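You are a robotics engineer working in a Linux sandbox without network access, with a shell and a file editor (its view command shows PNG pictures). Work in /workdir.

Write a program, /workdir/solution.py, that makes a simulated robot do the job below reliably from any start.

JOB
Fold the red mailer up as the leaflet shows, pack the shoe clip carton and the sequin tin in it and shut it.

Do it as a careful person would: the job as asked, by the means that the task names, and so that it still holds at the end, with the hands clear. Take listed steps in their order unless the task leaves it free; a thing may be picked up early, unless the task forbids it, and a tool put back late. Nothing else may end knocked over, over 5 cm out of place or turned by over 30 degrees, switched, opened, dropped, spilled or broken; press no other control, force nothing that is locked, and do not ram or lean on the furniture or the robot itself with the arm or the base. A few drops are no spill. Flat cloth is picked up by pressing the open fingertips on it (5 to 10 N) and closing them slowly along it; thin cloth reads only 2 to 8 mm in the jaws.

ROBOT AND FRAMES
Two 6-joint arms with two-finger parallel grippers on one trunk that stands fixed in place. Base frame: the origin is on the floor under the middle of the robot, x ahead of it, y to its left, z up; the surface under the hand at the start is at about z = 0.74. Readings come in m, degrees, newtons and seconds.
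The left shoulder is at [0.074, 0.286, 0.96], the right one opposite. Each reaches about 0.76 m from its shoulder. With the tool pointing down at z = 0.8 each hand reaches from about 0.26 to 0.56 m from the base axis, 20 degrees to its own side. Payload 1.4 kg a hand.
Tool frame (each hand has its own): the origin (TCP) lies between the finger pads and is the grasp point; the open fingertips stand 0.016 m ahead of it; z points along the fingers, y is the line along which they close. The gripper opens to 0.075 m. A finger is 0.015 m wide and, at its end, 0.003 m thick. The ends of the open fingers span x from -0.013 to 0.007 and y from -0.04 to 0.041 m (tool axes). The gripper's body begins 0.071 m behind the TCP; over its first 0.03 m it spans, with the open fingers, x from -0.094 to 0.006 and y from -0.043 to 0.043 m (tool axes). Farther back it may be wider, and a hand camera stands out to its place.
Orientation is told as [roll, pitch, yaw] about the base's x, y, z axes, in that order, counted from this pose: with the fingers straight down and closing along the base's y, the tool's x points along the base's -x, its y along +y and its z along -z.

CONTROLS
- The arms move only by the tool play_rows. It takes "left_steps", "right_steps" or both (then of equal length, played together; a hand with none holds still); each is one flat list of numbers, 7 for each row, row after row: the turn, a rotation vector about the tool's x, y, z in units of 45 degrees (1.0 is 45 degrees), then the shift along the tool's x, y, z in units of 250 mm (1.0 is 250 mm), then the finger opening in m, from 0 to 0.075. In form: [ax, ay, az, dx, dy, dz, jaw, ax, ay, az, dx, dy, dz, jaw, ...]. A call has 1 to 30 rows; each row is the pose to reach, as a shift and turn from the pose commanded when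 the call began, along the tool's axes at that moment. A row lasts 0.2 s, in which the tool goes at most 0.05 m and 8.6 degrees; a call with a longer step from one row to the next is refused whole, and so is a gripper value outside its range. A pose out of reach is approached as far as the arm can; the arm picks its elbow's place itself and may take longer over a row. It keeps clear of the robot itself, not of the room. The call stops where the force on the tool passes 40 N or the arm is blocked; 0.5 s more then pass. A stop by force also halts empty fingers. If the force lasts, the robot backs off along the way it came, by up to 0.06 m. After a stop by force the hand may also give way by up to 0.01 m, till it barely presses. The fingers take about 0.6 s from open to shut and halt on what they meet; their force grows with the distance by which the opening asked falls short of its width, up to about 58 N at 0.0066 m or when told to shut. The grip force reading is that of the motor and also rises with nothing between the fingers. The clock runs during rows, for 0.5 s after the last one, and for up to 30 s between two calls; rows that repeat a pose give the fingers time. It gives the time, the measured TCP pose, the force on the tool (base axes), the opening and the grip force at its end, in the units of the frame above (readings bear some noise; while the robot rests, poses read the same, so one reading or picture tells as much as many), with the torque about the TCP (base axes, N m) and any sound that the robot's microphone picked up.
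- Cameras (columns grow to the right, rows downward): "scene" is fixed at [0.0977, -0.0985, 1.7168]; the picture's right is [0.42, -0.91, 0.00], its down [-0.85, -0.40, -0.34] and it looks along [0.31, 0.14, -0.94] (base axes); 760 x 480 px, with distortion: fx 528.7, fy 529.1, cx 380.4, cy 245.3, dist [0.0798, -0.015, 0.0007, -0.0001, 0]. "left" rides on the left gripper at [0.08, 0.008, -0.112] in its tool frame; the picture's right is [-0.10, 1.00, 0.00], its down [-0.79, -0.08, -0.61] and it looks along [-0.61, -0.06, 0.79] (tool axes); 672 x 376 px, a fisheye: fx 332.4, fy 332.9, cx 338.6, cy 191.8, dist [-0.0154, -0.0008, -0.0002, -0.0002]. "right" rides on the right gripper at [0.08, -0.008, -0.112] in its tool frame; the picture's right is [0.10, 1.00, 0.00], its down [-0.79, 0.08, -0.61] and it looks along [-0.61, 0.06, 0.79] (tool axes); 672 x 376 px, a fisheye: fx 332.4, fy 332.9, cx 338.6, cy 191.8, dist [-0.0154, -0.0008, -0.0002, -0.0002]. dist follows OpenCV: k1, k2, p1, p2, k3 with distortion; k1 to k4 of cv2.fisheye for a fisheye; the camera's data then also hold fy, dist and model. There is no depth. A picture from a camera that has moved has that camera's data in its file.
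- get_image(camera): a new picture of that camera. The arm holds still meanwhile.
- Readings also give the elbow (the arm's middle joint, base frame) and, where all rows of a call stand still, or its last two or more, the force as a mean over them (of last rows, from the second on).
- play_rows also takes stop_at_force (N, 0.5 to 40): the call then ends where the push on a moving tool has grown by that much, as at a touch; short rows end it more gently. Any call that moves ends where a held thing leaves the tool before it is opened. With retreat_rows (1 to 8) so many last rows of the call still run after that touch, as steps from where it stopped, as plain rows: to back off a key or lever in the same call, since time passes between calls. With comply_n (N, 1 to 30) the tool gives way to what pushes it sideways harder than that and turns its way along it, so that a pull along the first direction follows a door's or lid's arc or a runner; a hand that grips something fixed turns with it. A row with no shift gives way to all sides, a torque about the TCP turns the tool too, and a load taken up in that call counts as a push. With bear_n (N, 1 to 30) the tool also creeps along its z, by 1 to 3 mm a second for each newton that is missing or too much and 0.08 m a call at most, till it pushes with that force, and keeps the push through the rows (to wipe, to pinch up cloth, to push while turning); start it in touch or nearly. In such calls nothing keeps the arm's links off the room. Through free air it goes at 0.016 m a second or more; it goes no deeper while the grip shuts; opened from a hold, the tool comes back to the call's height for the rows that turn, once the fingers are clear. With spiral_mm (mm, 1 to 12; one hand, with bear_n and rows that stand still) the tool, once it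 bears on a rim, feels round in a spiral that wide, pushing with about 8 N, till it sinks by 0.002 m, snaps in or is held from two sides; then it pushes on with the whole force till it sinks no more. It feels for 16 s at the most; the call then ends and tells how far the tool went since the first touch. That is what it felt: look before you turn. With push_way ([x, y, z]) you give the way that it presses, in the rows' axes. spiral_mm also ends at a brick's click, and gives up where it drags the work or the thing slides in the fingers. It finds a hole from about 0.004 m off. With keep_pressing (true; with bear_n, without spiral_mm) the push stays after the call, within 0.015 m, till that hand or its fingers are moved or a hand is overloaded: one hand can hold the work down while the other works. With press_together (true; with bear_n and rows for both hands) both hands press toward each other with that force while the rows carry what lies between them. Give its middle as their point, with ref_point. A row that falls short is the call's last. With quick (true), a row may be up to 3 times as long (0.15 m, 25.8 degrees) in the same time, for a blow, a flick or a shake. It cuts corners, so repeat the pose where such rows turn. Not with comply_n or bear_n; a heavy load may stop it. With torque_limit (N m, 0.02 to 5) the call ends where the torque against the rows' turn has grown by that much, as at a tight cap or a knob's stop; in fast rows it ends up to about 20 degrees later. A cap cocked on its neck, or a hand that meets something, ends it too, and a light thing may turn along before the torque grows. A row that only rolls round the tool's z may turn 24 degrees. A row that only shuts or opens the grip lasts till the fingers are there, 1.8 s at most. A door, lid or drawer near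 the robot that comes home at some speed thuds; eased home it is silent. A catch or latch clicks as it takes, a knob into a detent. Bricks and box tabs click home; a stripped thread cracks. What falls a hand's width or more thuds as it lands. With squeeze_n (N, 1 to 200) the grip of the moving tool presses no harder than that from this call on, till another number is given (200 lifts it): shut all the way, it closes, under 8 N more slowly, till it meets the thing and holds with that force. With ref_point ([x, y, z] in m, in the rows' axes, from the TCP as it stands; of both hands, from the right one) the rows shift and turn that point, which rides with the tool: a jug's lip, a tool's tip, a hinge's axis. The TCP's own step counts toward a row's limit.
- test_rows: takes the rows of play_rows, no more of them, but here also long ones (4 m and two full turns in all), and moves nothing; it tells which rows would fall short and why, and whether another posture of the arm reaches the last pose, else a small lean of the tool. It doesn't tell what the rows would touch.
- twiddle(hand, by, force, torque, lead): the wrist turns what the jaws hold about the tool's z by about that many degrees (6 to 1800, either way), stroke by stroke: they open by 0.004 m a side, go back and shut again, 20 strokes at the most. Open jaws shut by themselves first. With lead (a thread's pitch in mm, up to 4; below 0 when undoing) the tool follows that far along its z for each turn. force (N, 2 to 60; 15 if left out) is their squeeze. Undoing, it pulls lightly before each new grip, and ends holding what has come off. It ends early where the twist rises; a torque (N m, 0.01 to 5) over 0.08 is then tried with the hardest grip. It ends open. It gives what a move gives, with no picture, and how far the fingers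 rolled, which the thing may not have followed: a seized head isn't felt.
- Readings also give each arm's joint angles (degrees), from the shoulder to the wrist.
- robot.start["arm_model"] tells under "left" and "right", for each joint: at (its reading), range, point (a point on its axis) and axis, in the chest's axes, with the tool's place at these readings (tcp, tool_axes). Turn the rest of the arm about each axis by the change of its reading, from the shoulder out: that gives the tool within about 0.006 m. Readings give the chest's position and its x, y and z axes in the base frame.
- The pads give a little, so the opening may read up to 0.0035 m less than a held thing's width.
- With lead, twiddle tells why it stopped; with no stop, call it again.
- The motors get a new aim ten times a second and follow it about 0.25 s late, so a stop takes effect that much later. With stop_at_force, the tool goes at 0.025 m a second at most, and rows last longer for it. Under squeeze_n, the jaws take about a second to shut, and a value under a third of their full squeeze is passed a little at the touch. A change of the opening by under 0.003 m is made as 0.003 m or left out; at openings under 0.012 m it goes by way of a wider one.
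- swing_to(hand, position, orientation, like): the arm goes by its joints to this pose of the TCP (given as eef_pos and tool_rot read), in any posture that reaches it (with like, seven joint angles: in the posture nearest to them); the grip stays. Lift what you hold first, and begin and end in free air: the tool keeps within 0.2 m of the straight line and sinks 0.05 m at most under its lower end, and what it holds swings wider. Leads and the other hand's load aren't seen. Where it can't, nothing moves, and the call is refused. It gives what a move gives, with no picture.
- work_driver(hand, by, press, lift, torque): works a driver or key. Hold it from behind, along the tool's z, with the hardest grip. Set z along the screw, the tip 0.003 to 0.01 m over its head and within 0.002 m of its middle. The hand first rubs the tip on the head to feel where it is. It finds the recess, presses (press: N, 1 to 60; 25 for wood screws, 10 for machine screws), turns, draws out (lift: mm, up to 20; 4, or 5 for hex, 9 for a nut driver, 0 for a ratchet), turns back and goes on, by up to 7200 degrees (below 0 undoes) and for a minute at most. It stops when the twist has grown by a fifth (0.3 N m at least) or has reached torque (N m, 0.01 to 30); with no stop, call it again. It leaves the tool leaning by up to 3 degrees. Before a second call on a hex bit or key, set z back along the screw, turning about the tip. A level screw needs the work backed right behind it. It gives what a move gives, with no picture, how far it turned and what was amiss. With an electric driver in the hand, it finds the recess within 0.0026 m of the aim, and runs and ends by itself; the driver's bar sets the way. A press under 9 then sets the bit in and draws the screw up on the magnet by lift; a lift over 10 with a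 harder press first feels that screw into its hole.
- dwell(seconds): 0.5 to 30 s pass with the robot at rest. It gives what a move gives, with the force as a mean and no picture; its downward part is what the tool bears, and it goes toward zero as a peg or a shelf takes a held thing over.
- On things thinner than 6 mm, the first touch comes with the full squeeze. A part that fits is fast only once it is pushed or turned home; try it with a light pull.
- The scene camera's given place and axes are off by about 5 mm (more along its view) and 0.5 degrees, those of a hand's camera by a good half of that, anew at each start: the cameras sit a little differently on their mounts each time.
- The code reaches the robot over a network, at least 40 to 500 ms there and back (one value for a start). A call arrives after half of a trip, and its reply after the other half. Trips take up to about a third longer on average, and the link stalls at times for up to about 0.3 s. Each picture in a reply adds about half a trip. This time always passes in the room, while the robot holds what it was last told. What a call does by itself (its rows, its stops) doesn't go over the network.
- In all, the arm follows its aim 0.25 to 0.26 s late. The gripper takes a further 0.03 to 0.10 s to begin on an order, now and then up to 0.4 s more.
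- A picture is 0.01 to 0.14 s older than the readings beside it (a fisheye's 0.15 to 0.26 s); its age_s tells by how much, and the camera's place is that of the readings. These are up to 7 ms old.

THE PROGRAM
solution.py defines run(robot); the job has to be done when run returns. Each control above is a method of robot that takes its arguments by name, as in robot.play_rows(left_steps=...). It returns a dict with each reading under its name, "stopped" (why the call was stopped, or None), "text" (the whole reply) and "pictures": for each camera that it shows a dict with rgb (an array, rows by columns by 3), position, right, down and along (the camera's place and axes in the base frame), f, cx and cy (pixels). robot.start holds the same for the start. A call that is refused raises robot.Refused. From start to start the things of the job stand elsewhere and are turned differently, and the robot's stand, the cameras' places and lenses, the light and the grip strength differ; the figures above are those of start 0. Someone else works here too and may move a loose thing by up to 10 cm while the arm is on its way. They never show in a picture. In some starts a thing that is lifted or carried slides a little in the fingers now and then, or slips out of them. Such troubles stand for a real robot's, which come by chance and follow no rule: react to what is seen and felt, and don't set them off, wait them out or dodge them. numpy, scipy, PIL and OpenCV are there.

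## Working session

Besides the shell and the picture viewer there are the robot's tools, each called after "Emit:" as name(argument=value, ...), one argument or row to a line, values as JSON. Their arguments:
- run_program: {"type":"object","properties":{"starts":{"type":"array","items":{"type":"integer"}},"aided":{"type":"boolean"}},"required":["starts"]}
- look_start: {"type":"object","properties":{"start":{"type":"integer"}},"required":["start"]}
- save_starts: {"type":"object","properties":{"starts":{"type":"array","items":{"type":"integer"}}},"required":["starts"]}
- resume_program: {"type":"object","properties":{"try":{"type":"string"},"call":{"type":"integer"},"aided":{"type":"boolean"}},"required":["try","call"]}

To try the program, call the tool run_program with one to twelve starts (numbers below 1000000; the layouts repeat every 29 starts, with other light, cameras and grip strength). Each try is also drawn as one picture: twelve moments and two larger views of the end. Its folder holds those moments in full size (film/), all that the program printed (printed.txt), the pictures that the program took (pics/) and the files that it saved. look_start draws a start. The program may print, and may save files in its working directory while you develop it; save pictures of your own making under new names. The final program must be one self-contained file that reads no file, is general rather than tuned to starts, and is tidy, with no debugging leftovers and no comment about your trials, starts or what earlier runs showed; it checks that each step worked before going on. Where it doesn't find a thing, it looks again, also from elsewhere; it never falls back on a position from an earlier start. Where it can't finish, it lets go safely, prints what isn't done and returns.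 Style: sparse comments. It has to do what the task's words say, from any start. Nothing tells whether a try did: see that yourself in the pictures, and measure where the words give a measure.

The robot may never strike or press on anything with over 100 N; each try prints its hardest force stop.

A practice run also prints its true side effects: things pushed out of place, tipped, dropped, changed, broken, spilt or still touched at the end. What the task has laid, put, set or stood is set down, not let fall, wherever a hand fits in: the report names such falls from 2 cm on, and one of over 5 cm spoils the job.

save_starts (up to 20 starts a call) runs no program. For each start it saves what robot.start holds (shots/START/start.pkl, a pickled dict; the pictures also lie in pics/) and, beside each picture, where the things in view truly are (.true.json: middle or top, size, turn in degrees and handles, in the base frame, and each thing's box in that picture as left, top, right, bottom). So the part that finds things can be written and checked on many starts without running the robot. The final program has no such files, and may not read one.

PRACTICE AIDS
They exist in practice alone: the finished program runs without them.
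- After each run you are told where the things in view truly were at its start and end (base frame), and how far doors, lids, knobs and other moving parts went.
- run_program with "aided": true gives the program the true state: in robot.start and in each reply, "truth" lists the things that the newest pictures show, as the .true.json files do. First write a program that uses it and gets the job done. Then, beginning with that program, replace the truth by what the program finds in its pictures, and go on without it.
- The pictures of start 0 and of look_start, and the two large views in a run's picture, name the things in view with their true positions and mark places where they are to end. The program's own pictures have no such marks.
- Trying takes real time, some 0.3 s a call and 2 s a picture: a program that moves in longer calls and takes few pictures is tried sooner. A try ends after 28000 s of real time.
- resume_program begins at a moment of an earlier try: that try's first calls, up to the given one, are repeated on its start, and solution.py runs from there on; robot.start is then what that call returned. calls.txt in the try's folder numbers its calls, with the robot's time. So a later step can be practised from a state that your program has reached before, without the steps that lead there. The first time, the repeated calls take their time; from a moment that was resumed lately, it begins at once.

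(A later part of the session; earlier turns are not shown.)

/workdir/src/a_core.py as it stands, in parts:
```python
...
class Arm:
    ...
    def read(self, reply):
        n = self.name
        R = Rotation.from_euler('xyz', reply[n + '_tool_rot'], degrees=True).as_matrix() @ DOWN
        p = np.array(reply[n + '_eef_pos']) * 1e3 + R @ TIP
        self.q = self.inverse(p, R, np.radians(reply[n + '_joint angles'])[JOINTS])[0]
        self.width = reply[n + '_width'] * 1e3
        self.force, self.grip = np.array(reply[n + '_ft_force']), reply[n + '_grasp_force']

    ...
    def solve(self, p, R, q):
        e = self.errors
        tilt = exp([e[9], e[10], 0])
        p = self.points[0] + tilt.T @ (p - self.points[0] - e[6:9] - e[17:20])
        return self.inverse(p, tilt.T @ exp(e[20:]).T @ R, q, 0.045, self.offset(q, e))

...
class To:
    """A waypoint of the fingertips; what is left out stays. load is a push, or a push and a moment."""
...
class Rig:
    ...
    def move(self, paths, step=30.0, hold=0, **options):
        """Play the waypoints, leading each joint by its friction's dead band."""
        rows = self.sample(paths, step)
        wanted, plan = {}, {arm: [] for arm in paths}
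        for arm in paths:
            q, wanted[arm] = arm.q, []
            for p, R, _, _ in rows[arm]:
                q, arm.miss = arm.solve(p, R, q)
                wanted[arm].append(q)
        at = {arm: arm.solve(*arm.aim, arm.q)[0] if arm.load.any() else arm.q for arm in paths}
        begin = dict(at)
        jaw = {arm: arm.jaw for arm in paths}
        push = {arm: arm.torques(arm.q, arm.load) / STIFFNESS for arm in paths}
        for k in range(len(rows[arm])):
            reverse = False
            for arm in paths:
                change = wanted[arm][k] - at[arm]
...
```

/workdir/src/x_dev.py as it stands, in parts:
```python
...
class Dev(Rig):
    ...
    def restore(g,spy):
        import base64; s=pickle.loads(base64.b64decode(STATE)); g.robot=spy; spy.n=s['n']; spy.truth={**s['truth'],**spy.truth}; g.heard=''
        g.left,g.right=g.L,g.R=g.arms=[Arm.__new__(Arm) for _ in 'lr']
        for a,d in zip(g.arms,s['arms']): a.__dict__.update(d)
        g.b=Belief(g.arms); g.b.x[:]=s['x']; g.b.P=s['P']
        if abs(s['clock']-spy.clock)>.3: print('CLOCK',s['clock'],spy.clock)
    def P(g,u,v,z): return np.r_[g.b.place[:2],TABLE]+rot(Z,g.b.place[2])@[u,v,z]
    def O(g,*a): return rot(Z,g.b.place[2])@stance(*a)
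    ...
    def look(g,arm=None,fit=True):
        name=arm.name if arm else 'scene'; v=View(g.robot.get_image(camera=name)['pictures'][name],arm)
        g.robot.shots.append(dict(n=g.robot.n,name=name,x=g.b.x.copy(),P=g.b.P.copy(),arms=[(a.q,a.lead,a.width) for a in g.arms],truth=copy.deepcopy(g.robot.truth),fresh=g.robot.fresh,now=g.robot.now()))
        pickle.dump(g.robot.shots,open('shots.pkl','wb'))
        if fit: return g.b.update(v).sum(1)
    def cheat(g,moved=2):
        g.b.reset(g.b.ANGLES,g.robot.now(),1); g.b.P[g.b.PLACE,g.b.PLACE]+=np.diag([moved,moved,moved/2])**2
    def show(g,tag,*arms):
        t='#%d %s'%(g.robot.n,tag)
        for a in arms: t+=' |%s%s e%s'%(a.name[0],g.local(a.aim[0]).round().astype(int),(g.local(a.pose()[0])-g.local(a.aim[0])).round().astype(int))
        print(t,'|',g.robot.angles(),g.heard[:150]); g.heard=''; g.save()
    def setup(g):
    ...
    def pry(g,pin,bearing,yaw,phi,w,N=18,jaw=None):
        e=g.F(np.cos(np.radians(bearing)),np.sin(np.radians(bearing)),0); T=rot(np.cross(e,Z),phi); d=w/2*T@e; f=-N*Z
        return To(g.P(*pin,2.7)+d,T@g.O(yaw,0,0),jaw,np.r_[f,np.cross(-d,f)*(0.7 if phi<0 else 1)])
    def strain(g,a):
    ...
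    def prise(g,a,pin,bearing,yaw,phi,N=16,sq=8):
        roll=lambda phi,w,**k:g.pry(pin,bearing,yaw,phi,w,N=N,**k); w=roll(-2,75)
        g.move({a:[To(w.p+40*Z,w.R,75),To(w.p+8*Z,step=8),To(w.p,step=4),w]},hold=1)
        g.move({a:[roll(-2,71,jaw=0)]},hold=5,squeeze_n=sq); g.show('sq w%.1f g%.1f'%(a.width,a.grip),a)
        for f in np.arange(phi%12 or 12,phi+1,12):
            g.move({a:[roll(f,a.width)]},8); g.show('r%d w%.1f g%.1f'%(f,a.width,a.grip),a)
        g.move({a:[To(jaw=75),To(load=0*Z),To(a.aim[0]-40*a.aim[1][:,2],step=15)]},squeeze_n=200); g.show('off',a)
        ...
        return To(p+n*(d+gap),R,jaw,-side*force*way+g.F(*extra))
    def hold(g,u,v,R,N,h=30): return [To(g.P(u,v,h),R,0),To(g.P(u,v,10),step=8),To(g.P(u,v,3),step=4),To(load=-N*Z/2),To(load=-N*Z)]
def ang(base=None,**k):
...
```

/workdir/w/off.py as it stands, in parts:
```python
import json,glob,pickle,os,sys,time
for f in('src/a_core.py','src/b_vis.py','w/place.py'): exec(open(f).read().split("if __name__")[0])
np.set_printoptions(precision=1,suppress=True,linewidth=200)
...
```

View /workdir/w/o.png

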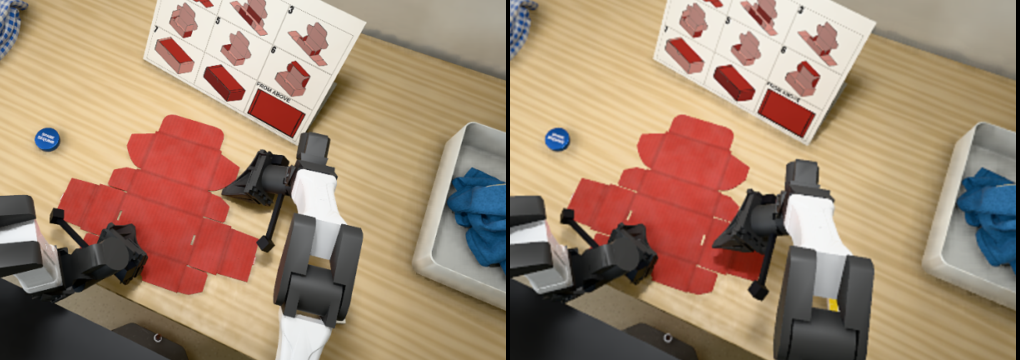

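```bash
cd /workdir; python - <<'E'
s=open('src/a_core.py').read()
s=s.replace('''            q, wanted[arm] = arm.q, []
            for p, R, _, _ in rows[arm]:
                q, arm.miss = arm.solve(p, R, q)
''','''            q, wanted[arm], arm.miss = arm.q, [], 0
            for p, R, _, _ in rows[arm]:
                q, miss = arm.solve(p, R, q)
                arm.miss = max(arm.miss, miss)
''')
open('src/a_core.py','w').write(s)
s=open('src/x_dev.py').read()
s=s.replace("(0.7 if phi<0 else 1)","(0.2 if phi<0 else 1)")
s=s.replace(".round().astype(int))\n        print(t",".round().astype(int))+(' MISS%.0f'%a.miss if getattr(a,'miss',0)>1 else '')\n        print(t")
s=s.replace("roll=lambda phi,w,**k:g.pry(pin,bearing,yaw,phi,w,N=N,**k)","roll=lambda phi,w,**k:g.pry(pin,bearing,yaw,phi,w,N=np.interp(phi,[15,40],[N,10]),**k)")
s=s.replace("def hold(g,u,v,R,N,h=30): return [To(g.P(u,v,h),R,0)","def hold(g,u,v,R,N,h=30,jaw=0): return [To(g.P(u,v,h),R,jaw)")
s=s.replace("CLOCK',s['clock'],spy.clock)","CLOCK',s['clock'],spy.clock)").replace("-spy.clock)>.3","-spy.clock)>2")
open('src/x_dev.py','w').write(s)
E
cat > w/e18.py <<'E'
def run(robot):
    g=Dev(robot); L,R=g.arms; P,O=g.P,g.O
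    g.move({L:[To(P(20,230,120),O(0,20,90))],R:[To(P(20,-176,60),O(0,0,0),75)]},hold=1); g.look(R)
    g.prise(R,(25,-137.5),-90,0,48,22,16)
    g.move({R:[To(P(60,-230,120),O(0,30,-100))],L:[To(P(20,176,60),O(0,0,0),75)]},hold=1); g.cheat(); g.look(L)
    g.prise(L,(25,137.5),90,0,48,22,13)
    g.cheat()
    g.move({L:[To(P(-20,200,60),O(0,10,90),0),To(P(-20,200,26),step=8),To(P(-20,203,3),step=4),To(load=-4*Z)],R:[To(P(150,-150,50),O(0,55,-125),0)]},hold=2); g.look(None,0); g.show('rock',L,R)
    print({k:g.robot.truth[k]['centre'] for k in g.robot.fresh if 'wing' in k or 'front wall' in k})
E
./mk w/e18.py 018 17
```

```text
(no output)
```

Emit:
resume_program(
  try="runs/018_start9",
  call=17,
  aided=true,
)

```text
start 9: the program ran to its end; ended at 71 s after 20 calls; force stops 0; side effects: mailer left inner is still touched; picture: runs/025_start9/film.png
truly, at the start (base frame, m): red mailer middle [0.381, 0.036, 0.741], turned -85.0 degrees; shoe clip carton middle [0.395, -0.337, 0.748], turned -159.0 degrees; red mailer inside top [0.385, 0.037, 0.743], turned -85.0 degrees; sequin tin middle [0.462, 0.338, 0.748], turned -87.0 degrees; red mailer right front ear middle [0.311, -0.078, 0.741], turned to -0.0 degrees (shut 90.0, open 0.0); red mailer right outer wall middle [0.391, -0.081, 0.741], turned to -0.0 degrees (shut 90.0, open 0.0); red mailer right wall top middle [0.394, -0.114, 0.741], turned to -0.0 degrees (shut 90.0, open 0.0); red mailer front wall middle [0.301, 0.029, 0.741], turned to 0.0 degrees (shut 90.0, open 0.0); red mailer right inner wall middle [0.397, -0.146, 0.741], turned to -0.0 degrees (shut 90.0, open 0.0); red mailer right back ear middle [0.47, -0.064, 0.741], turned to 0.0 degrees (shut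 90.0, open 0.0); red mailer left front ear middle [0.293, 0.137, 0.741], turned to -0.0 degrees (shut 90.0, open 0.0); red mailer left outer wall middle [0.371, 0.154, 0.741], turned to -0.0 degrees (shut 90.0, open 0.0); red mailer left wall top middle [0.368, 0.187, 0.741], turned to -0.0 degrees (shut 90.0, open 0.0); red mailer left inner wall middle [0.365, 0.219, 0.741], turned to -0.0 degrees (shut 90.0, open 0.0); red mailer back wall middle [0.462, 0.043, 0.741], turned to -0.0 degrees (shut 90.0, open 0.0); red mailer left back ear middle [0.451, 0.15, 0.741], turned to 0.0 degrees (shut 90.0, open 0.0)
truly, at the end (base frame, m): red mailer middle [0.378, 0.04, 0.743], turned -85.0 degrees; shoe clip carton middle [0.395, -0.337, 0.748], turned -159.0 degrees; red mailer inside top [0.382, 0.04, 0.744], turned -85.0 degrees; sequin tin middle [0.462, 0.338, 0.748], turned -87.0 degrees; red mailer left inner wall middle [0.363, 0.222, 0.741], turned to 6.2 degrees (shut 90.0, open 0.0); red mailer left wall top middle [0.366, 0.19, 0.742], turned to -5.1 degrees (shut 90.0, open 0.0); red mailer right lid wing middle [0.546, -0.045, 0.742], turned to 0.2 degrees (shut 90.0, open 0.0); red mailer right back ear middle [0.466, -0.06, 0.742], turned to 0.1 degrees (shut 90.0, open 0.0); red mailer left outer wall middle [0.369, 0.158, 0.743], turned to -1.6 degrees (shut 90.0, open 0.0); red mailer left front ear middle [0.29, 0.141, 0.744], turned to -0.0 degrees (shut 90.0, open 0.0); red mailer left back ear middle [0.449, 0.154, 0.744], turned to 0.0 degrees (shut 90.0, open 0.0); red mailer right inner wall middle [0.393, -0.141, 0.751], turned to 18.9 degrees (shut 90.0, open 0.0); red mailer right wall top middle [0.391, -0.11, 0.742], turned to 0.5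 degrees (shut 90.0, open 0.0); red mailer right outer wall middle [0.388, -0.077, 0.742], turned to 0.0 degrees (shut 90.0, open 0.0); red mailer lid middle [0.538, 0.053, 0.743], turned to -0.0 degrees (shut 90.0, open 0.0); red mailer back wall middle [0.459, 0.047, 0.743], turned to -0.0 degrees (shut 90.0, open 0.0)
truly, parts that move: red mailer right front ear turns from 90 (shut) to 0 (open) degrees: -0 at the start, -0 to 0.1 on the way, 0.1 at the end; red mailer right outer wall turns from 90 (shut) to 0 (open) degrees: -0 at the start, -0.3 to -0 on the way, 0 at the end; red mailer right wall top turns from 90 (shut) to 0 (open) degrees: -0 at the start, -0 to 10.4 on the way, 0.5 at the end; red mailer front wall turns from 90 (shut) to 0 (open) degrees: 0 at the start, 0 to 0.1 on the way, 0 at the end; red mailer right inner wall turns from 90 (shut) to 0 (open) degrees: -0 at the start, -0.1 to 46.1 on the way, 18.9 at the end; red mailer right back ear turns from 90 (shut) to 0 (open) degrees: 0 at the start, 0 to 0.1 on the way, 0.1 at the end; red mailer left front ear turns from 90 (shut) to 0 (open) degrees: -0 at the start, -0 to -0 on the way, -0 at the end; red mailer left outer wall turns from 90 (shut) to 0 (open) degrees: -0 at the start, -1.6 to -0 on the way, -1.6 at the end
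#21 sq w72.8 g13.0 |r[  25 -173    1] e[-1 -2  0] |  box(381 36 5) 
#22 r12 w71.9 g14.2 |r[  25 -173   10] e[-1  0  0] | rt=8 ri=9 box(381 36 5) 
#23 r24 w59.2 g2.0 |r[  25 -170   17] e[-1 -3 -1] | rt=10 ri=20 box(381 37 5) 
#24 r36 w53.0 g12.9 |r[  25 -161   20] e[-1 -9  0] MISS5 | rt=2 ri=37 box(381 39 5) 
#25 r48 w45.9 g10.6 |r[  25 -155   22] e[ -1 -14   4] MISS69 | ri=46 box(381 39 5) 
#26 off |r[  25 -126   49] e[ -9 -11  -6] MISS72 | ri=19 box(377 50 4) 
#30 sq w72.2 g11.4 |l[ 25 173   1] e[-1  4 -4] | ri=19 box(377 51 4) 
#31 r12 w66.3 g6.3 |l[ 25 173  10] e[-2  4 -3] | lt=9 li=10 ri=19 box(377 51 4) 
#32 r24 w58.6 g11.9 |l[ 25 168  16] e[-2  9 -3] | lt=7 li=24 ri=19 box(377 50 4) 
#33 r36 w51.8 g8.9 |l[ 25 161  20] e[-2 11  0] | lt=4 li=39 ri=19 box(377 47 4) 
#34 r48 w46.5 g7.9 |l[ 25 155  22] e[-2 12  4] | lt=2 li=53 ri=19 box(377 46 4) 
#35 off |l[ 25 125  49] e[ 2 -2 -1] | li=23 ri=19 box(378 42 4) 
#37 rock |l[-20 203   3] e[-1  1 -1] |r[ 150 -150   50] e[-1  0 -3] | lo=-2 lt=-5 li=6 ri=19 box(378 40 5) z2 t0 
{'red mailer right lid wing': [0.546, -0.045, 0.742]}
```

```bash
cd /workdir; ls; ls src w runs; wc -l src/*; cat mk; cat src/a_core.py
```

```text
__pycache__
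mk
old
pics
runs
shots
solution.py
src
start0
w
runs:
003_start0
004_start9
005_start27
005_start9
006_start27
007_start27
008_start27
009_start27
010_start27
011_start9
012_start3
012_start9
013_start27
014_start9
015_start27
015_start9
016_start9
017_start9
018_start9
019_start9
020_start9
021_start9
022_start9
023_start9
024_start9
025_start9

src:
a_core.py
b_vis.py
x_dev.py

w:
a.py
an10.py
an11.py
an12.py
an13.py
an14.py
an15.py
an16.py
an17.py
an2.py
an3.py
an4.py
an5.py
an6.py
an7.py
an8.py
an9.py
body.npy
caps.npy
coll.pkl
d1.py
d2.py
d3.py
des.py
e1.py
e10.py
e11.py
e12.py
e13.py
e14.py
e15.py
e16.py
e17.py
e18.py
e2.py
e3.py
e4.py
e5.py
e6.py
e7.py
e8.py
e9.py
geo.py
kin.py
leaf0.png
lib0.py
m0.png
m1.png
m2.png
m3.png
o.png
off.py
place.py
poses.pkl
rect.png
setup.py
v.png
vis0.py
  272 src/a_core.py
  315 src/b_vis.py
   88 src/x_dev.py
  675 total
cat src/a_core.py src/b_vis.py src/x_dev.py $1 > solution.py
[ -n "$2" ] && echo "STATE='$(base64 -w0 runs/$2_*/state_$3.pkl)'" >> solution.py
python -m py_compile solution.py
import cv2
import numpy as np
from scipy.ndimage import map_coordinates
from scipy.spatial.transform import Rotation

# Millimetres, newtons and degrees throughout; only joint vectors are in radians.
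X, Y, Z = np.eye(3)
TABLE = 740.0
DOWN = np.diag([-1.0, 1.0, -1.0])
TIP = np.array([0.0, 0.0, 16.0])
OPEN = 75.0
JOINTS = [0, 1, 3, 4, 5, 6]
STIFFNESS = np.array([80e3, 80e3, 80e3, 10e3, 10e3, 10e3])
LAG = np.array([0, 0, 0, 0.4, 0.4, 0.4])
PLAY = np.radians([0.16, 0.12, 0, 0, 0.1, 0.04])
SAG = np.radians([0, 0.07, 0, 0.33, 0.2, 0]) * 14e-3
MOUNT = {'left': ([80.1, 7.8, -127.6], [-28.45, -31.37, 91.77]),
         'right': ([79.9, -7.8, -127.6], [-30.57, -27.72, 81.09])}


class Failed(Exception):
    pass


def spin(axis, angle):
    x, y, z = axis
    c, s = np.cos(angle), np.sin(angle)
    k = 1 - c
    return np.array([[c + x * x * k, x * y * k - z * s, x * z * k + y * s],
                     [x * y * k + z * s, c + y * y * k, y * z * k - x * s],
                     [x * z * k - y * s, y * z * k + x * s, c + z * z * k]])


def rot(axis, degrees):
    return spin(axis, np.radians(degrees))


def exp(degrees):
    angle = np.linalg.norm(degrees)
    return rot(np.asarray(degrees) / angle, angle) if angle > 1e-10 else np.eye(3)


def log(R):
    w = np.array([R[2, 1] - R[1, 2], R[0, 2] - R[2, 0], R[1, 0] - R[0, 1]]) / 2
    s, c = np.linalg.norm(w), (np.trace(R) - 1) / 2
    if c < -0.9:
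        return Rotation.from_matrix(R).as_rotvec(degrees=True)
    return np.degrees(w * np.arctan2(s, c) / s if s > 1e-12 else w)


def wrap(degrees):
    return (degrees + 180) % 360 - 180


def stance(yaw=0.0, lean=0.0, toward=0.0):
    """Tool axes: fingers down, turned by yaw, the wrist leaning toward a bearing."""
    a = np.radians(toward)
    return rot([-np.sin(a), np.cos(a), 0], lean) @ rot(Z, yaw) @ DOWN


class Arm:
    """Kinematics of the fingertips.

    errors: joint offsets (6), shift (3) and tilt (2) of the stand, camera mount (6), local rest (6).
    """

    def __init__(self, start, name):
        model = start['arm_model'][name]
        chest = np.array(start['chest position'])
        self.name, self.side = name, 1 if name == 'left' else -1
        self.zero = np.radians(model['at'])[JOINTS]
        self.limits = np.radians(model['range'])[JOINTS]
        self.points = (np.array(model['point'])[JOINTS] + chest) * 1e3
        axes = np.array(model['axis'])[JOINTS]
        self.axes = axes / np.linalg.norm(axes, axis=1)[:, None]
        self.tool = Rotation.from_matrix(np.array(model['tool_axes']).T).as_matrix()
        self.tip = (np.array(model['tcp']) + chest) * 1e3 + self.tool @ TIP
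        self.errors = np.zeros(23)
        self.slack = np.radians([0.4, 1.5, 1.0, 0.8, 0.8, 0.7])
        self.lead = np.zeros(6)
        self.load = np.zeros(6)
        self.read(start)
        self.sent = self.q.copy()
        self.adrift = True
        self.aim = self.pose()
        self.jaw = min(self.width, OPEN)

    def read(self, reply):
        n = self.name
        R = Rotation.from_euler('xyz', reply[n + '_tool_rot'], degrees=True).as_matrix() @ DOWN
        p = np.array(reply[n + '_eef_pos']) * 1e3 + R @ TIP
        self.q = self.inverse(p, R, np.radians(reply[n + '_joint angles'])[JOINTS])[0]
        self.width = reply[n + '_width'] * 1e3
        self.force, self.grip = np.array(reply[n + '_ft_force']), reply[n + '_grasp_force']

    def forward(self, q):
        R, t = np.eye(3), np.zeros(3)
        axes, points = np.empty((6, 3)), np.empty((6, 3))
        for i in range(6):
            axes[i], points[i] = R @ self.axes[i], R @ self.points[i] + t
            R = R @ spin(self.axes[i], q[i] - self.zero[i])
            t = points[i] - R @ self.points[i]
        return R @ self.tip + t, R @ self.tool, axes, points

    def torques(self, q, load):
        p, _, axes, points = self.forward(q)
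        return np.cross(axes, p - points) @ load[:3] + axes @ load[3:]

    def inverse(self, p, R, q, margin=-0.05, offset=0.0):
        low, high = self.limits[:, 0] + margin, self.limits[:, 1] - margin
        for _ in range(40):
            at, turn, axes, points = self.forward(q + offset)
            miss = np.r_[p - at, 100 * np.radians(log(R @ turn.T))]
            if miss @ miss < 1e-4:
                break
            J = np.vstack([np.cross(axes, at - points).T, 100 * axes.T])
            pull = J.T @ miss
            J[:, ((q <= low) & (pull < 0)) | ((q >= high) & (pull > 0))] = 0
            step = np.linalg.solve(J.T @ J + 10 * np.eye(6), J.T @ miss)
            if np.abs(step).max() < 1e-5:
                break
            q = np.clip(q + step * min(1, 0.4 / np.abs(step).max()), low, high)
        return q, np.linalg.norm(miss)

    def offset(self, q, errors):
        p, R, axes, points = self.forward(q)
        return np.radians(errors[:6]) - SAG * np.cross(axes, p - 130 * R[:, 2] - points)[:, 2]

    def pose(self, q=None, errors=None):
        """Where the fingertips truly are."""
        q = self.q - PLAY * self.lead if q is None else q
        e = self.errors if errors is None else errors
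        p, R = self.forward(q + self.offset(q, e))[:2]
        tilt = exp([e[9], e[10], 0])
        return self.points[0] + tilt @ (p - self.points[0]) + e[6:9] + e[17:20], exp(e[20:]) @ tilt @ R

    def solve(self, p, R, q):
        e = self.errors
        tilt = exp([e[9], e[10], 0])
        p = self.points[0] + tilt.T @ (p - self.points[0] - e[6:9] - e[17:20])
        return self.inverse(p, tilt.T @ exp(e[20:]).T @ R, q, 0.045, self.offset(q, e))

    def camera(self, p, R, errors):
        place, turn = MOUNT[self.name]
        return p + R @ (place + errors[11:14]), R @ exp(errors[14:17]) @ exp(turn)


class To:
    """A waypoint of the fingertips; what is left out stays. load is a push, or a push and a moment."""

    def __init__(self, p=None, R=None, jaw=None, load=None, step=None):
        self.p, self.R, self.jaw, self.step = p, R, jaw, step
        self.load = None if load is None else np.r_[load, np.zeros(6)][:6]


class Rig:
    def __init__(self, robot):
        self.robot = robot
        self.left, self.right = self.arms = [Arm(robot.start, n) for n in ('left', 'right')]
        self.heard = ''

    def note(self, reply):
        for arm in self.arms:
            arm.read(reply)
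        self.heard += ' '.join(line for line in reply['text'].split('\n')
                               if not line.startswith(('clock', 'left_', 'right_', 'chest', 'left joints', 'right joints')))
        return reply

    def wait(self, seconds=0.5):
        self.note(self.robot.dwell(seconds=seconds))

    def anchor(self, arm):
        """Make the commanded pose known again, in free air."""
        q = arm.q
        p, R = arm.forward(q)[:2]
        self.note(self.robot.swing_to(
            hand=arm.name, position=((p - R @ TIP) / 1e3).tolist(),
            orientation=Rotation.from_matrix(R @ DOWN).as_euler('xyz', degrees=True).tolist()))
        arm.sent, arm.adrift = q, False
        arm.lead, arm.load, arm.aim = np.zeros(6), np.zeros(6), arm.pose()

    def sample(self, paths, step):
        last = {arm: (*arm.aim, arm.jaw, arm.load) for arm in paths}
        rows = {arm: [] for arm in paths}
        for i in range(max(map(len, paths.values()))):
            goal, count = {}, 1
            for arm, path in paths.items():
                w = path[i] if i < len(path) else To()
                goal[arm] = [old if new is None else new
                             for old, new in zip(last[arm], (w.p, w.R, w.jaw, w.load))]
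                pace = w.step or step
                far = np.linalg.norm(goal[arm][0] - last[arm][0]) / pace
                turn = np.linalg.norm(log(last[arm][1].T @ goal[arm][1])) / min(7, pace / 2)
                count = max(count, int(np.ceil(max(far, turn) - 0.05)))
            for arm in paths:
                (p, R, _, load), (p1, R1, jaw, load1) = last[arm], goal[arm]
                w = log(R.T @ R1)
                rows[arm] += [(p + (p1 - p) * f, R @ exp(w * f), jaw, load + (load1 - load) * f)
                              for f in np.arange(1, count + 1) / count]
            last = goal
        return rows

    def move(self, paths, step=30.0, hold=0, **options):
        """Play the waypoints, leading each joint by its friction's dead band."""
        rows = self.sample(paths, step)
        wanted, plan = {}, {arm: [] for arm in paths}
        for arm in paths:
            q, wanted[arm], arm.miss = arm.q, [], 0
            for p, R, _, _ in rows[arm]:
                q, miss = arm.solve(p, R, q)
                arm.miss = max(arm.miss, miss)
                wanted[arm].append(q)
        at = {arm: arm.solve(*arm.aim, arm.q)[0] if arm.load.any() else arm.q for arm in paths}
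        begin = dict(at)
        jaw = {arm: arm.jaw for arm in paths}
        push = {arm: arm.torques(arm.q, arm.load) / STIFFNESS for arm in paths}
        for k in range(len(rows[arm])):
            reverse = False
            for arm in paths:
                change = wanted[arm][k] - at[arm]
                lead = np.where(np.abs(change) > 0.002, np.sign(change), arm.lead)
                reverse |= bool(np.any((lead != arm.lead)[:3] & (np.abs(change)[:3] > 0.005)))
                arm.lead = lead
            if reverse and step < 15:
                for arm in paths:
                    plan[arm].append((at[arm] + arm.lead * arm.slack + push[arm], jaw[arm]))
            for arm in paths:
                q = wanted[arm][k]
                ahead = LAG * (wanted[arm][min(k + 1, len(rows[arm]) - 1)] - q)
                at[arm] = np.where(np.abs(q - at[arm]) > 0.002, q, at[arm])
                jaw[arm], push[arm] = rows[arm][k][2], arm.torques(q, rows[arm][k][3]) / STIFFNESS
                plan[arm].append((at[arm] + arm.lead * (arm.slack + PLAY) + push[arm] + ahead, jaw[arm]))
        for arm in paths:
            plan[arm] += plan[arm][-1:] * hold
            p, R, arm.jaw, arm.load = rows[arm][-1]
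            arm.aim, arm.travel = (p, R), wanted[arm][-1] - begin[arm]
        return self.play(plan, options)

    def play(self, plan, options):
        poses = {arm: [(arm.sent, arm.jaw)] for arm in plan}
        for k in range(len(next(iter(plan.values())))):
            parts = 1
            for arm in plan:
                (p, R), (p1, R1) = (arm.forward(q)[:2] for q in (poses[arm][-1][0], plan[arm][k][0]))
                parts = max(parts, np.linalg.norm(p1 - p - (R1 - R) @ TIP) / 46, np.linalg.norm(log(R.T @ R1)) / 8)
            parts = int(np.ceil(parts))
            for arm in plan:
                q, (q1, jaw) = poses[arm][-1][0], plan[arm][k]
                q1 = np.clip(q1, arm.limits[:, 0] + 0.005, arm.limits[:, 1] - 0.005)
                poses[arm] += [(q + (q1 - q) * (i + 1) / parts, jaw) for i in range(parts)]
        for first in range(1, len(poses[arm]), 30):
            steps = {}
            for arm in plan:
                p0, R0 = arm.forward(arm.sent)[:2]
                steps[arm.name + '_steps'] = flat = []
                for arm.sent, jaw in poses[arm][first:first + 30]:
                    p, R = arm.forward(arm.sent)[:2]
                    flat += np.r_[log(R0.T @ R) / 45, R0.T @ (p - p0 - (R - R0) @ TIP) / 250, jaw / 1e3].tolist()
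            reply = self.note(self.robot.play_rows(**steps, **options))
            short = [arm for arm in plan if reply['stopped'] or arm.name + ' hand out of reach' in reply['text']]
            for arm in short:
                arm.sent, arm.aim, arm.adrift = arm.q.copy(), arm.pose(), True
                arm.lead, arm.load = np.zeros(6), np.zeros(6)
            if short:
                return False
        return True

    def learn(self, arm):
        """After a move through free air: adapt the dead bands to what was left over."""
        sure = (np.abs(arm.travel) > 0.03) & (np.sign(arm.travel) == arm.lead)
        seen = np.clip((arm.sent - arm.q) * arm.lead, 0.002, 0.045)
        arm.slack = np.where(sure, arm.slack + 0.3 * (seen - arm.slack), arm.slack)
```

```bash
cd /workdir; cat src/b_vis.py
```

```text
CARD = 2.7


class Panel:
    """One flat part of the blank: u runs toward the lid, v to the left."""

    def __init__(self, name, parent, pivot, outward, outline, cuts):
        self.name, self.parent = name, parent
        self.pivot = np.array([*pivot, 0.0])
        self.axis = np.cross([*outward, 0.0], Z)
        self.outline = np.array([[*p, 0.0] for p in outline])
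        ends = np.roll(self.outline, -1, 0)
        along = ends - self.outline
        self.normals = np.cross(along, Z) / np.linalg.norm(along, axis=1)[:, None]
        self.normals *= np.sign(((self.outline - self.outline.mean(0)) * self.normals).sum(1))[:, None]
        points, normals, cut = [], [], []
        for a, d, n, kind in zip(self.outline, along, self.normals, cuts):
            count = int(np.linalg.norm(d) / 4) if kind != '-' else 0
            points += [a + d * (i + 0.5) / count for i in range(count)]
            normals += [n] * count
            cut += [kind == 'c'] * count
        self.rim, self.rim_normals = np.reshape(points, (-1, 3)), np.reshape(normals, (-1, 3))
        self.cut = np.array(cut, bool)


def make_panels():
    def both(half):
        return half + [(u, -v) for u, v in half[::-1]]

    panels = [
        Panel('base', None, (0, 0), (1, 0), both([(-51.5, 88.2), (51.5, 88.2)]), 'ffff'),
        Panel('front', 'base', (-51.5, 0), (-1, 0), both([(-110, 11), (-110, 85), (-51.5, 85)]), 'cfffc-'),
        Panel('back', 'base', (51.5, 0), (1, 0), both([(51.5, 85), (110.2, 85)]), 'ffff'),
        Panel('lid', 'back', (110.2, 0), (1, 0), both([(110.2, 77.2), (210, 77.2)]), 'fff-'),
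        Panel('tuck', 'lid', (210, 0), (1, 0), both([(210, 72.4), (245, 72.1), (257, 65.3), (263, 52)]), 'ccccccc-')]
    for s, side in (1, 'left '), (-1, 'right '):
        def add(name, parent, v, outline, cuts):
            parent = parent if parent in ('base', 'front', 'back', 'lid') else side + parent
            panels.append(Panel(side + name, parent, (0, s * v), (0, s), [(u, s * w) for u, w in outline], cuts))

        ear = [(54.5, 85), (55.8, 132.2), (92, 132.2), (106.7, 108), (108.2, 85)]
        add('front ear', 'front', 85, [(-u, v) for u, v in ear], 'cccc-')
        add('back ear', 'back', 85, ear, 'cccc-')
        add('outer', 'base', 88.2, [(-52.4, 88.2), (-52.4, 147.3), (52.4, 147.3), (52.4, 88.2)], 'cfc-')
        add('top', 'outer', 147.3, [(-48, 147.3), (-48, 154.1), (48, 154.1), (48, 147.3)], 'cfc-')
        add('inner', 'top', 154.1, [(-47.8, 154.1), (-45.8, 211.4), (-11, 211.4), (11, 211.4), (45.8, 211.4),
                                    (47.8, 154.1)], 'cc-cc-')
        add('wing', 'lid', 77.2, [(113, 77.2), (114, 82), (124, 101), (138, 116.8), (160, 126.5), (186, 126.5),
                                  (203, 77.2)], '-ccccc-')
    return {panel.name: panel for panel in panels}


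PANELS = make_panels()
CREASES = list(PANELS)[1:]


def unfold(place, angles):
    """The pose (R, t) of every panel, for the base's place (x, y, yaw) and the creases' angles."""
    poses = {'base': (rot(Z, place[2]), np.array([place[0], place[1], TABLE + CARD / 2]))}
    for name, angle in zip(CREASES, angles):
        panel = PANELS[name]
        R, t = poses[panel.parent]
        turned = R @ rot(panel.axis, angle)
        poses[name] = turned, t + (R - turned) @ panel.pivot
    return poses


def hand_hulls(p, R, jaw, side):
    """Convex parts of a hand, as corner points."""
    def block(xs, ys, zs):
        return [(x, y, z) for x in xs for y in ys for z in zs]

    parts = [block((-94, 6), (-43, 43), (-75, -96)), block((-73, -15), (-29, 29), (-96, -200)),
             block((64, 98), (8 * side - 16, 8 * side + 16), (-122, -156)) + block((0,), (-10, 10), (-125, -145))]
    for s in (-1, 1):
        y = s * jaw / 2
        parts.append(block((-5, 6), (y, y + 3 * s), (0,)) + block((-50, 6), (y, y + 11 * s), (-40,))
                     + block((-80, 6), (y, y + 22 * s), (-65, -75)))
    return [p + np.array(part) @ R.T for part in parts]


class View:
    APEX = np.array([[6.0, -39.6, -0.2], [6.0, 39.6, -0.2]])

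    def __init__(self, picture, arm=None):
        self.data, self.arm, self.rgb = picture, arm, picture['rgb']
        if arm:
            self.q, self.width = arm.q - PLAY * arm.lead, arm.width
        self.given = np.array(picture['position']) * 1e3, Rotation.from_matrix(
            np.array([picture['right'], picture['down'], picture['along']]).T).as_matrix()
        image = self.rgb.astype(np.float32) + 6
        self.redness = np.clip(3 * (0.72 - image[..., 1] / image[..., 0]), 0, 1)
        self.light = np.log(image[..., 0])

    def camera(self, errors):
        if self.arm:
            return self.arm.camera(*self.arm.pose(self.q, errors), errors)
        return self.given[0] + errors[:3], exp(errors[3:]) @ self.given[1]

    def lens(self, q):
        d = self.data
        k = d['dist']
        if d['model'] == 'fisheye':
            r = np.hypot(q[..., 0], q[..., 1]) + 1e-12
            t = np.arctan2(r, q[..., 2])
            t2 = t * t
            s = t * (1 + t2 * (k[0] + t2 * (k[1] + t2 * (k[2] + t2 * k[3])))) / r
            x, y = q[..., 0] * s, q[..., 1] * s
        else:
            z = np.maximum(q[..., 2], 1.0)
            a, b = q[..., 0] / z, q[..., 1] / z
            r2 = np.minimum(a * a + b * b, 2.0)
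            s = 1 + r2 * (k[0] + r2 * (k[1] + r2 * k[4]))
            x = a * s + 2 * k[2] * a * b + k[3] * (r2 + 2 * a * a)
            y = b * s + k[2] * (r2 + 2 * b * b) + 2 * k[3] * a * b
        return np.stack([d['f'] * x + d['cx'], d['fy'] * y + d['cy']], -1)

    def project(self, points):
        return self.lens((points - self.c) @ self.C)

    def apexes(self, errors):
        c, C = self.arm.camera(np.zeros(3), np.eye(3), errors)
        return self.lens((self.APEX - c) @ C)

    def fingertips(self):
        """Pixels of the two open fingertips, or None."""
        if not self.arm or self.width < OPEN - 1:
            return None
        found = []
        for x, y in np.round(self.apexes(np.zeros(23))).astype(int):
            patch = cv2.resize(self.rgb[y - 28:y + 32, x - 28:x + 28].max(2).astype(np.float32),
                               None, fx=4, fy=4, interpolation=cv2.INTER_CUBIC)
            dark, light = np.percentile(patch[-40:], 8), np.percentile(patch[:60], 25)
            labels = cv2.connectedComponents((patch < (dark + light) / 2).astype(np.uint8))[1]
            ys, xs = np.nonzero(labels == np.bincount(labels[-1], minlength=2)[1:].argmax() + 1)
            if light - dark < 40 or not len(ys):
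                return None
            span = xs[ys == ys.min() + 8]
            if ys.min() < 4 or not 0 < len(span) < 50:
                return None
            found.append([x - 28.5 + (span.mean() + 0.5) / 4, y - 28.5 + ys.min() / 4])
        return np.array(found)

    def screen(self, arms):
        """Mark the pixels that the robot's own parts cover."""
        self.covered = np.zeros(self.light.shape, np.uint8)
        ball = np.array([(x, y, z) for x in (-30, 30) for y in (-30, 30) for z in (-30, 30)])
        for arm in arms:
            p, R = arm.pose()
            hulls = hand_hulls(p, R, arm.width, arm.side)
            joints = arm.forward(arm.q)[3]
            if arm is self.arm:
                hulls = hulls[:1] + hulls[3:]
            else:
                hulls += [np.r_[a + ball, b + ball] for a, b in zip(joints[1:5], joints[2:])]
            for hull in hulls:
                hull = ((hull[:, None] + hull) / 2).reshape(-1, 3)
                hull = hull[(hull - self.c) @ self.C[:, 2] > 10]
                if len(hull):
                    cv2.fillConvexPoly(self.covered, cv2.convexHull(self.project(hull).astype(np.int32)), 1)
        self.covered = cv2.dilate(self.covered, np.ones((9, 9), np.uint8)).astype(np.float32)

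    def edges(self, poses, names):
        """The visible edge points of the red faces, with their pixels and outward pixel normals."""
        P, N, T, owner, cut = [], [], [], [], []
        for name in names:
            panel, (R, t) = PANELS[name], poses[name]
            facing = (self.c - t - R @ panel.outline.mean(0)) @ R[:, 2]
            if abs(facing) < 8:
                continue
            P.append((panel.rim + np.sign(facing) * CARD / 2 * Z) @ R.T + t)
            N.append(panel.rim_normals @ R.T)
            T.append(np.cross(R[:, 2], N[-1]))
            owner += [list(PANELS).index(name)] * len(panel.rim)
            cut.append(panel.cut)
        if not P:
            return None
        P, N, T, cut, owner = *map(np.concatenate, (P, N, T, cut)), np.array(owner)
        uv = self.project(P)
        n = (self.project(P + T) - uv)[:, ::-1] * [1, -1]
        n /= np.linalg.norm(n, axis=1)[:, None] + 1e-9
        n *= np.sign(((self.project(P + N) - uv) * n).sum(1))[:, None]
        ray = P - self.c
        far = np.linalg.norm(ray, axis=1)
        across = np.cross(T, ray / far[:, None])
        across *= np.sign((across * N).sum(1))[:, None]
        hidden = self.depth(P - across, poses) < far - 3
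        backed = np.isfinite(self.depth(P + 2.5 * across, poses))
        pale = cut & (-(N * ray).sum(1) / far * CARD * self.data['f'] / far > 1.5)
        pixel = np.clip(uv.round().astype(int), 0, np.array(self.light.shape[::-1]) - 1)
        ok = ~hidden & (np.abs(pixel - uv).max(1) < 1) & (self.covered[pixel[:, 1], pixel[:, 0]] == 0)
        ok &= ray @ self.C[:, 2] > 0
        return P[ok], uv[ok], n[ok], owner[ok], (pale | ~backed)[ok]

    def depth(self, points, poses):
        """How far the rays through these points run till they meet the mailer."""
        rays = points - self.c
        rays /= np.linalg.norm(rays, axis=1)[:, None]
        nearest = np.full(len(rays), np.inf)
        for name, panel in PANELS.items():
            R, t = poses[name]
            eye, ways = (self.c - t) @ R, rays @ R
            far = (np.sign(eye[2]) * CARD / 2 - eye[2]) / (ways[:, 2] + 1e-12)
            spot = eye + far[:, None] * ways
            inside = (spot @ panel.normals.T < (panel.outline * panel.normals).sum(1) + 0.3).all(1) & (far > 0)
            nearest = np.where(inside, np.minimum(nearest, far), nearest)
        return nearest

    def contrast(self, uv, n, clear, s):
        """How much each place along the normals looks like the edge of a red face."""
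        def sample(image, shift):
            at = uv[:, None] + (s + shift)[..., None] * n[:, None]
            return map_coordinates(image, at[..., ::-1].transpose(2, 0, 1), order=1, cval=np.nan)

        inside, outside = sample(self.redness, -1.2), sample(self.redness, 1.2)
        step = np.abs(sample(self.light, -1.2) - sample(self.light, 1.2))
        score = np.maximum(inside - outside, 0) + ~clear[:, None] * np.minimum(1.5 * step, 0.6) * inside * outside
        return np.nan_to_num(score * (sample(self.covered, 0) == 0))


class Belief:
    """One Kalman filter for the arms' and cameras' errors, the mailer's place and its creases."""
    SCENE, PLACE, ANGLES = slice(46, 52), slice(52, 55), slice(55, 55 + len(CREASES))
    LOCAL = np.array([0.7, 0.7, 0.5, 0.14, 0.14, 0.14])

    def __init__(self, arms):
        self.arms = arms
        spread = np.r_[0.5, 1.2, 0.7, 4, 2.5, 2.5, 20, 15, 15, 0.7, 1, 3, 3, 3, 0.35, 0.35, 0.35, self.LOCAL]
        self.P = np.diag(np.r_[spread, spread, 5, 5, 7, 0.5, 0.5, 0.5, 10, 10, 3, np.full(len(CREASES), 0.3)] ** 2)
        self.x = np.zeros(len(self.P))
        for arm in arms:
            part = self.part(arm)
            arm.errors = self.x[part]
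            H = self.slopes(lambda e: arm.pose(np.radians([25, 35, 90, 55, 85, 0]), e)[0], arm.errors)
            gain = self.P[part, part] @ H.T
            self.P[part, part] -= gain @ np.linalg.solve(H @ gain + 8 ** 2 * np.eye(3), gain.T)
        self.place, self.angles = self.x[self.PLACE], self.x[self.ANGLES]

    def part(self, arm):
        return slice(0, 23) if arm is self.arms[0] else slice(23, 46) if arm else self.SCENE

    @staticmethod
    def slopes(function, x):
        zero = function(x)
        return np.array([(function(x + d) - zero) * 100 for d in np.eye(len(x)) / 100]).T

    def reset(self, index, value, spread):
        self.P[index, :] = self.P[:, index] = 0
        index = np.arange(len(self.x))[index]
        self.x[index], self.P[index, index] = value, np.square(spread)

    def sensitivity(self, view, poses, P, uv, n, owner):
        """How far each edge pixel moves along its normal with each number of the state."""
        g = np.array([((view.project(P + d) - uv) * n).sum(1) * 10 for d in np.eye(3) / 10]).T
        part = self.part(view.arm)

        def camera(e):
            c, C = view.camera(e)
            return np.r_[c, np.radians(log(C @ view.C.T))]

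        H = np.zeros((len(P), len(self.x)))
        H[:, part] = -np.c_[g, np.cross(P - view.c, g)] @ self.slopes(camera, self.x[part])
        H[:, self.PLACE] = np.c_[g[:, :2], np.radians(np.cross(P - poses['base'][1], g)[:, 2])]
        for i, name in enumerate(PANELS):
            own = owner == i
            while name != 'base' and own.any():
                panel, (R, t) = PANELS[name], poses[name]
                lever = np.cross(P[own] - t - R @ panel.pivot, g[own]) @ (R @ panel.axis)
                H[own, self.ANGLES.start + CREASES.index(name)] = np.radians(lever)
                name = panel.parent
        return H

    def update(self, view):
        """Fit the state to a picture. Returns, for each panel, its matched and its expected edge points."""
        part = self.part(view.arm)
        if view.arm:
            self.reset(slice(part.stop - 6, part.stop), 0, self.LOCAL)
        prior, firm = self.x.copy(), np.linalg.inv(self.P)
        base, pull = firm.copy(), np.zeros(len(prior))
        tips = view.fingertips()
        if tips is not None:
            H = np.zeros((4, len(prior)))
            H[:, part] = self.slopes(lambda e: view.apexes(e).ravel(), prior[part])
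            base += H.T @ H
            pull = H.T @ (tips - view.apexes(prior[part])).ravel()
        view.c, view.C = view.camera(self.x[part])
        view.screen(self.arms)
        for share in 1, 1, 0.6, 0.4, 0.25, 0.15, 0.08, 0.04, 0, 0:
            poses = unfold(self.place, self.angles)
            P, uv, n, owner, clear = view.edges(poses, PANELS)
            if len(P) < 10:
                self.x[:] = prior
                return np.zeros((2, len(PANELS)))
            H = self.sensitivity(view, poses, P, uv, n, owner)
            width = np.minimum(2.5 * np.sqrt(((H @ self.P) * H).sum(1)), 45) * share + 3
            s = np.arange(-width.max() - 1, width.max() + 1.1, 0.5)
            score = view.contrast(uv, n, clear, s)
            k = (score * (1 - 0.4 * np.abs(s) / width[:, None]) * (np.abs(s) < width[:, None])).argmax(1)
            k, i = np.clip(k, 1, len(s) - 2), np.arange(len(k))
            a, b, c = score[i, k - 1], score[i, k], score[i, k + 1]
            d = s[k] + 0.5 * np.clip(0.5 * (a - c) / (a - 2 * b + c - 1e-9), -1, 1)
            trust = (b > 0.2) * np.where(clear, 1, 0.3) / 1.5 ** 2
            change, scale = np.zeros(len(prior)), width / 4
            for _ in range(6):
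                w = trust / (1 + ((d - H @ change) / scale) ** 2) / np.maximum(1, scale / 2)
                info = base + H.T @ (H * w[:, None])
                change = np.linalg.solve(info, H.T @ (w * d) + pull - base @ (self.x - prior))
            self.x += change
            view.c, view.C = view.camera(self.x[part])
        self.P = np.linalg.inv(info)
        good = (trust > 0) & (np.abs(d - H @ change) < 1.5)
        view.fit = uv, good, clear
        return np.array([np.bincount(owner[clear & m], minlength=len(PANELS)) for m in (good, clear)])
```

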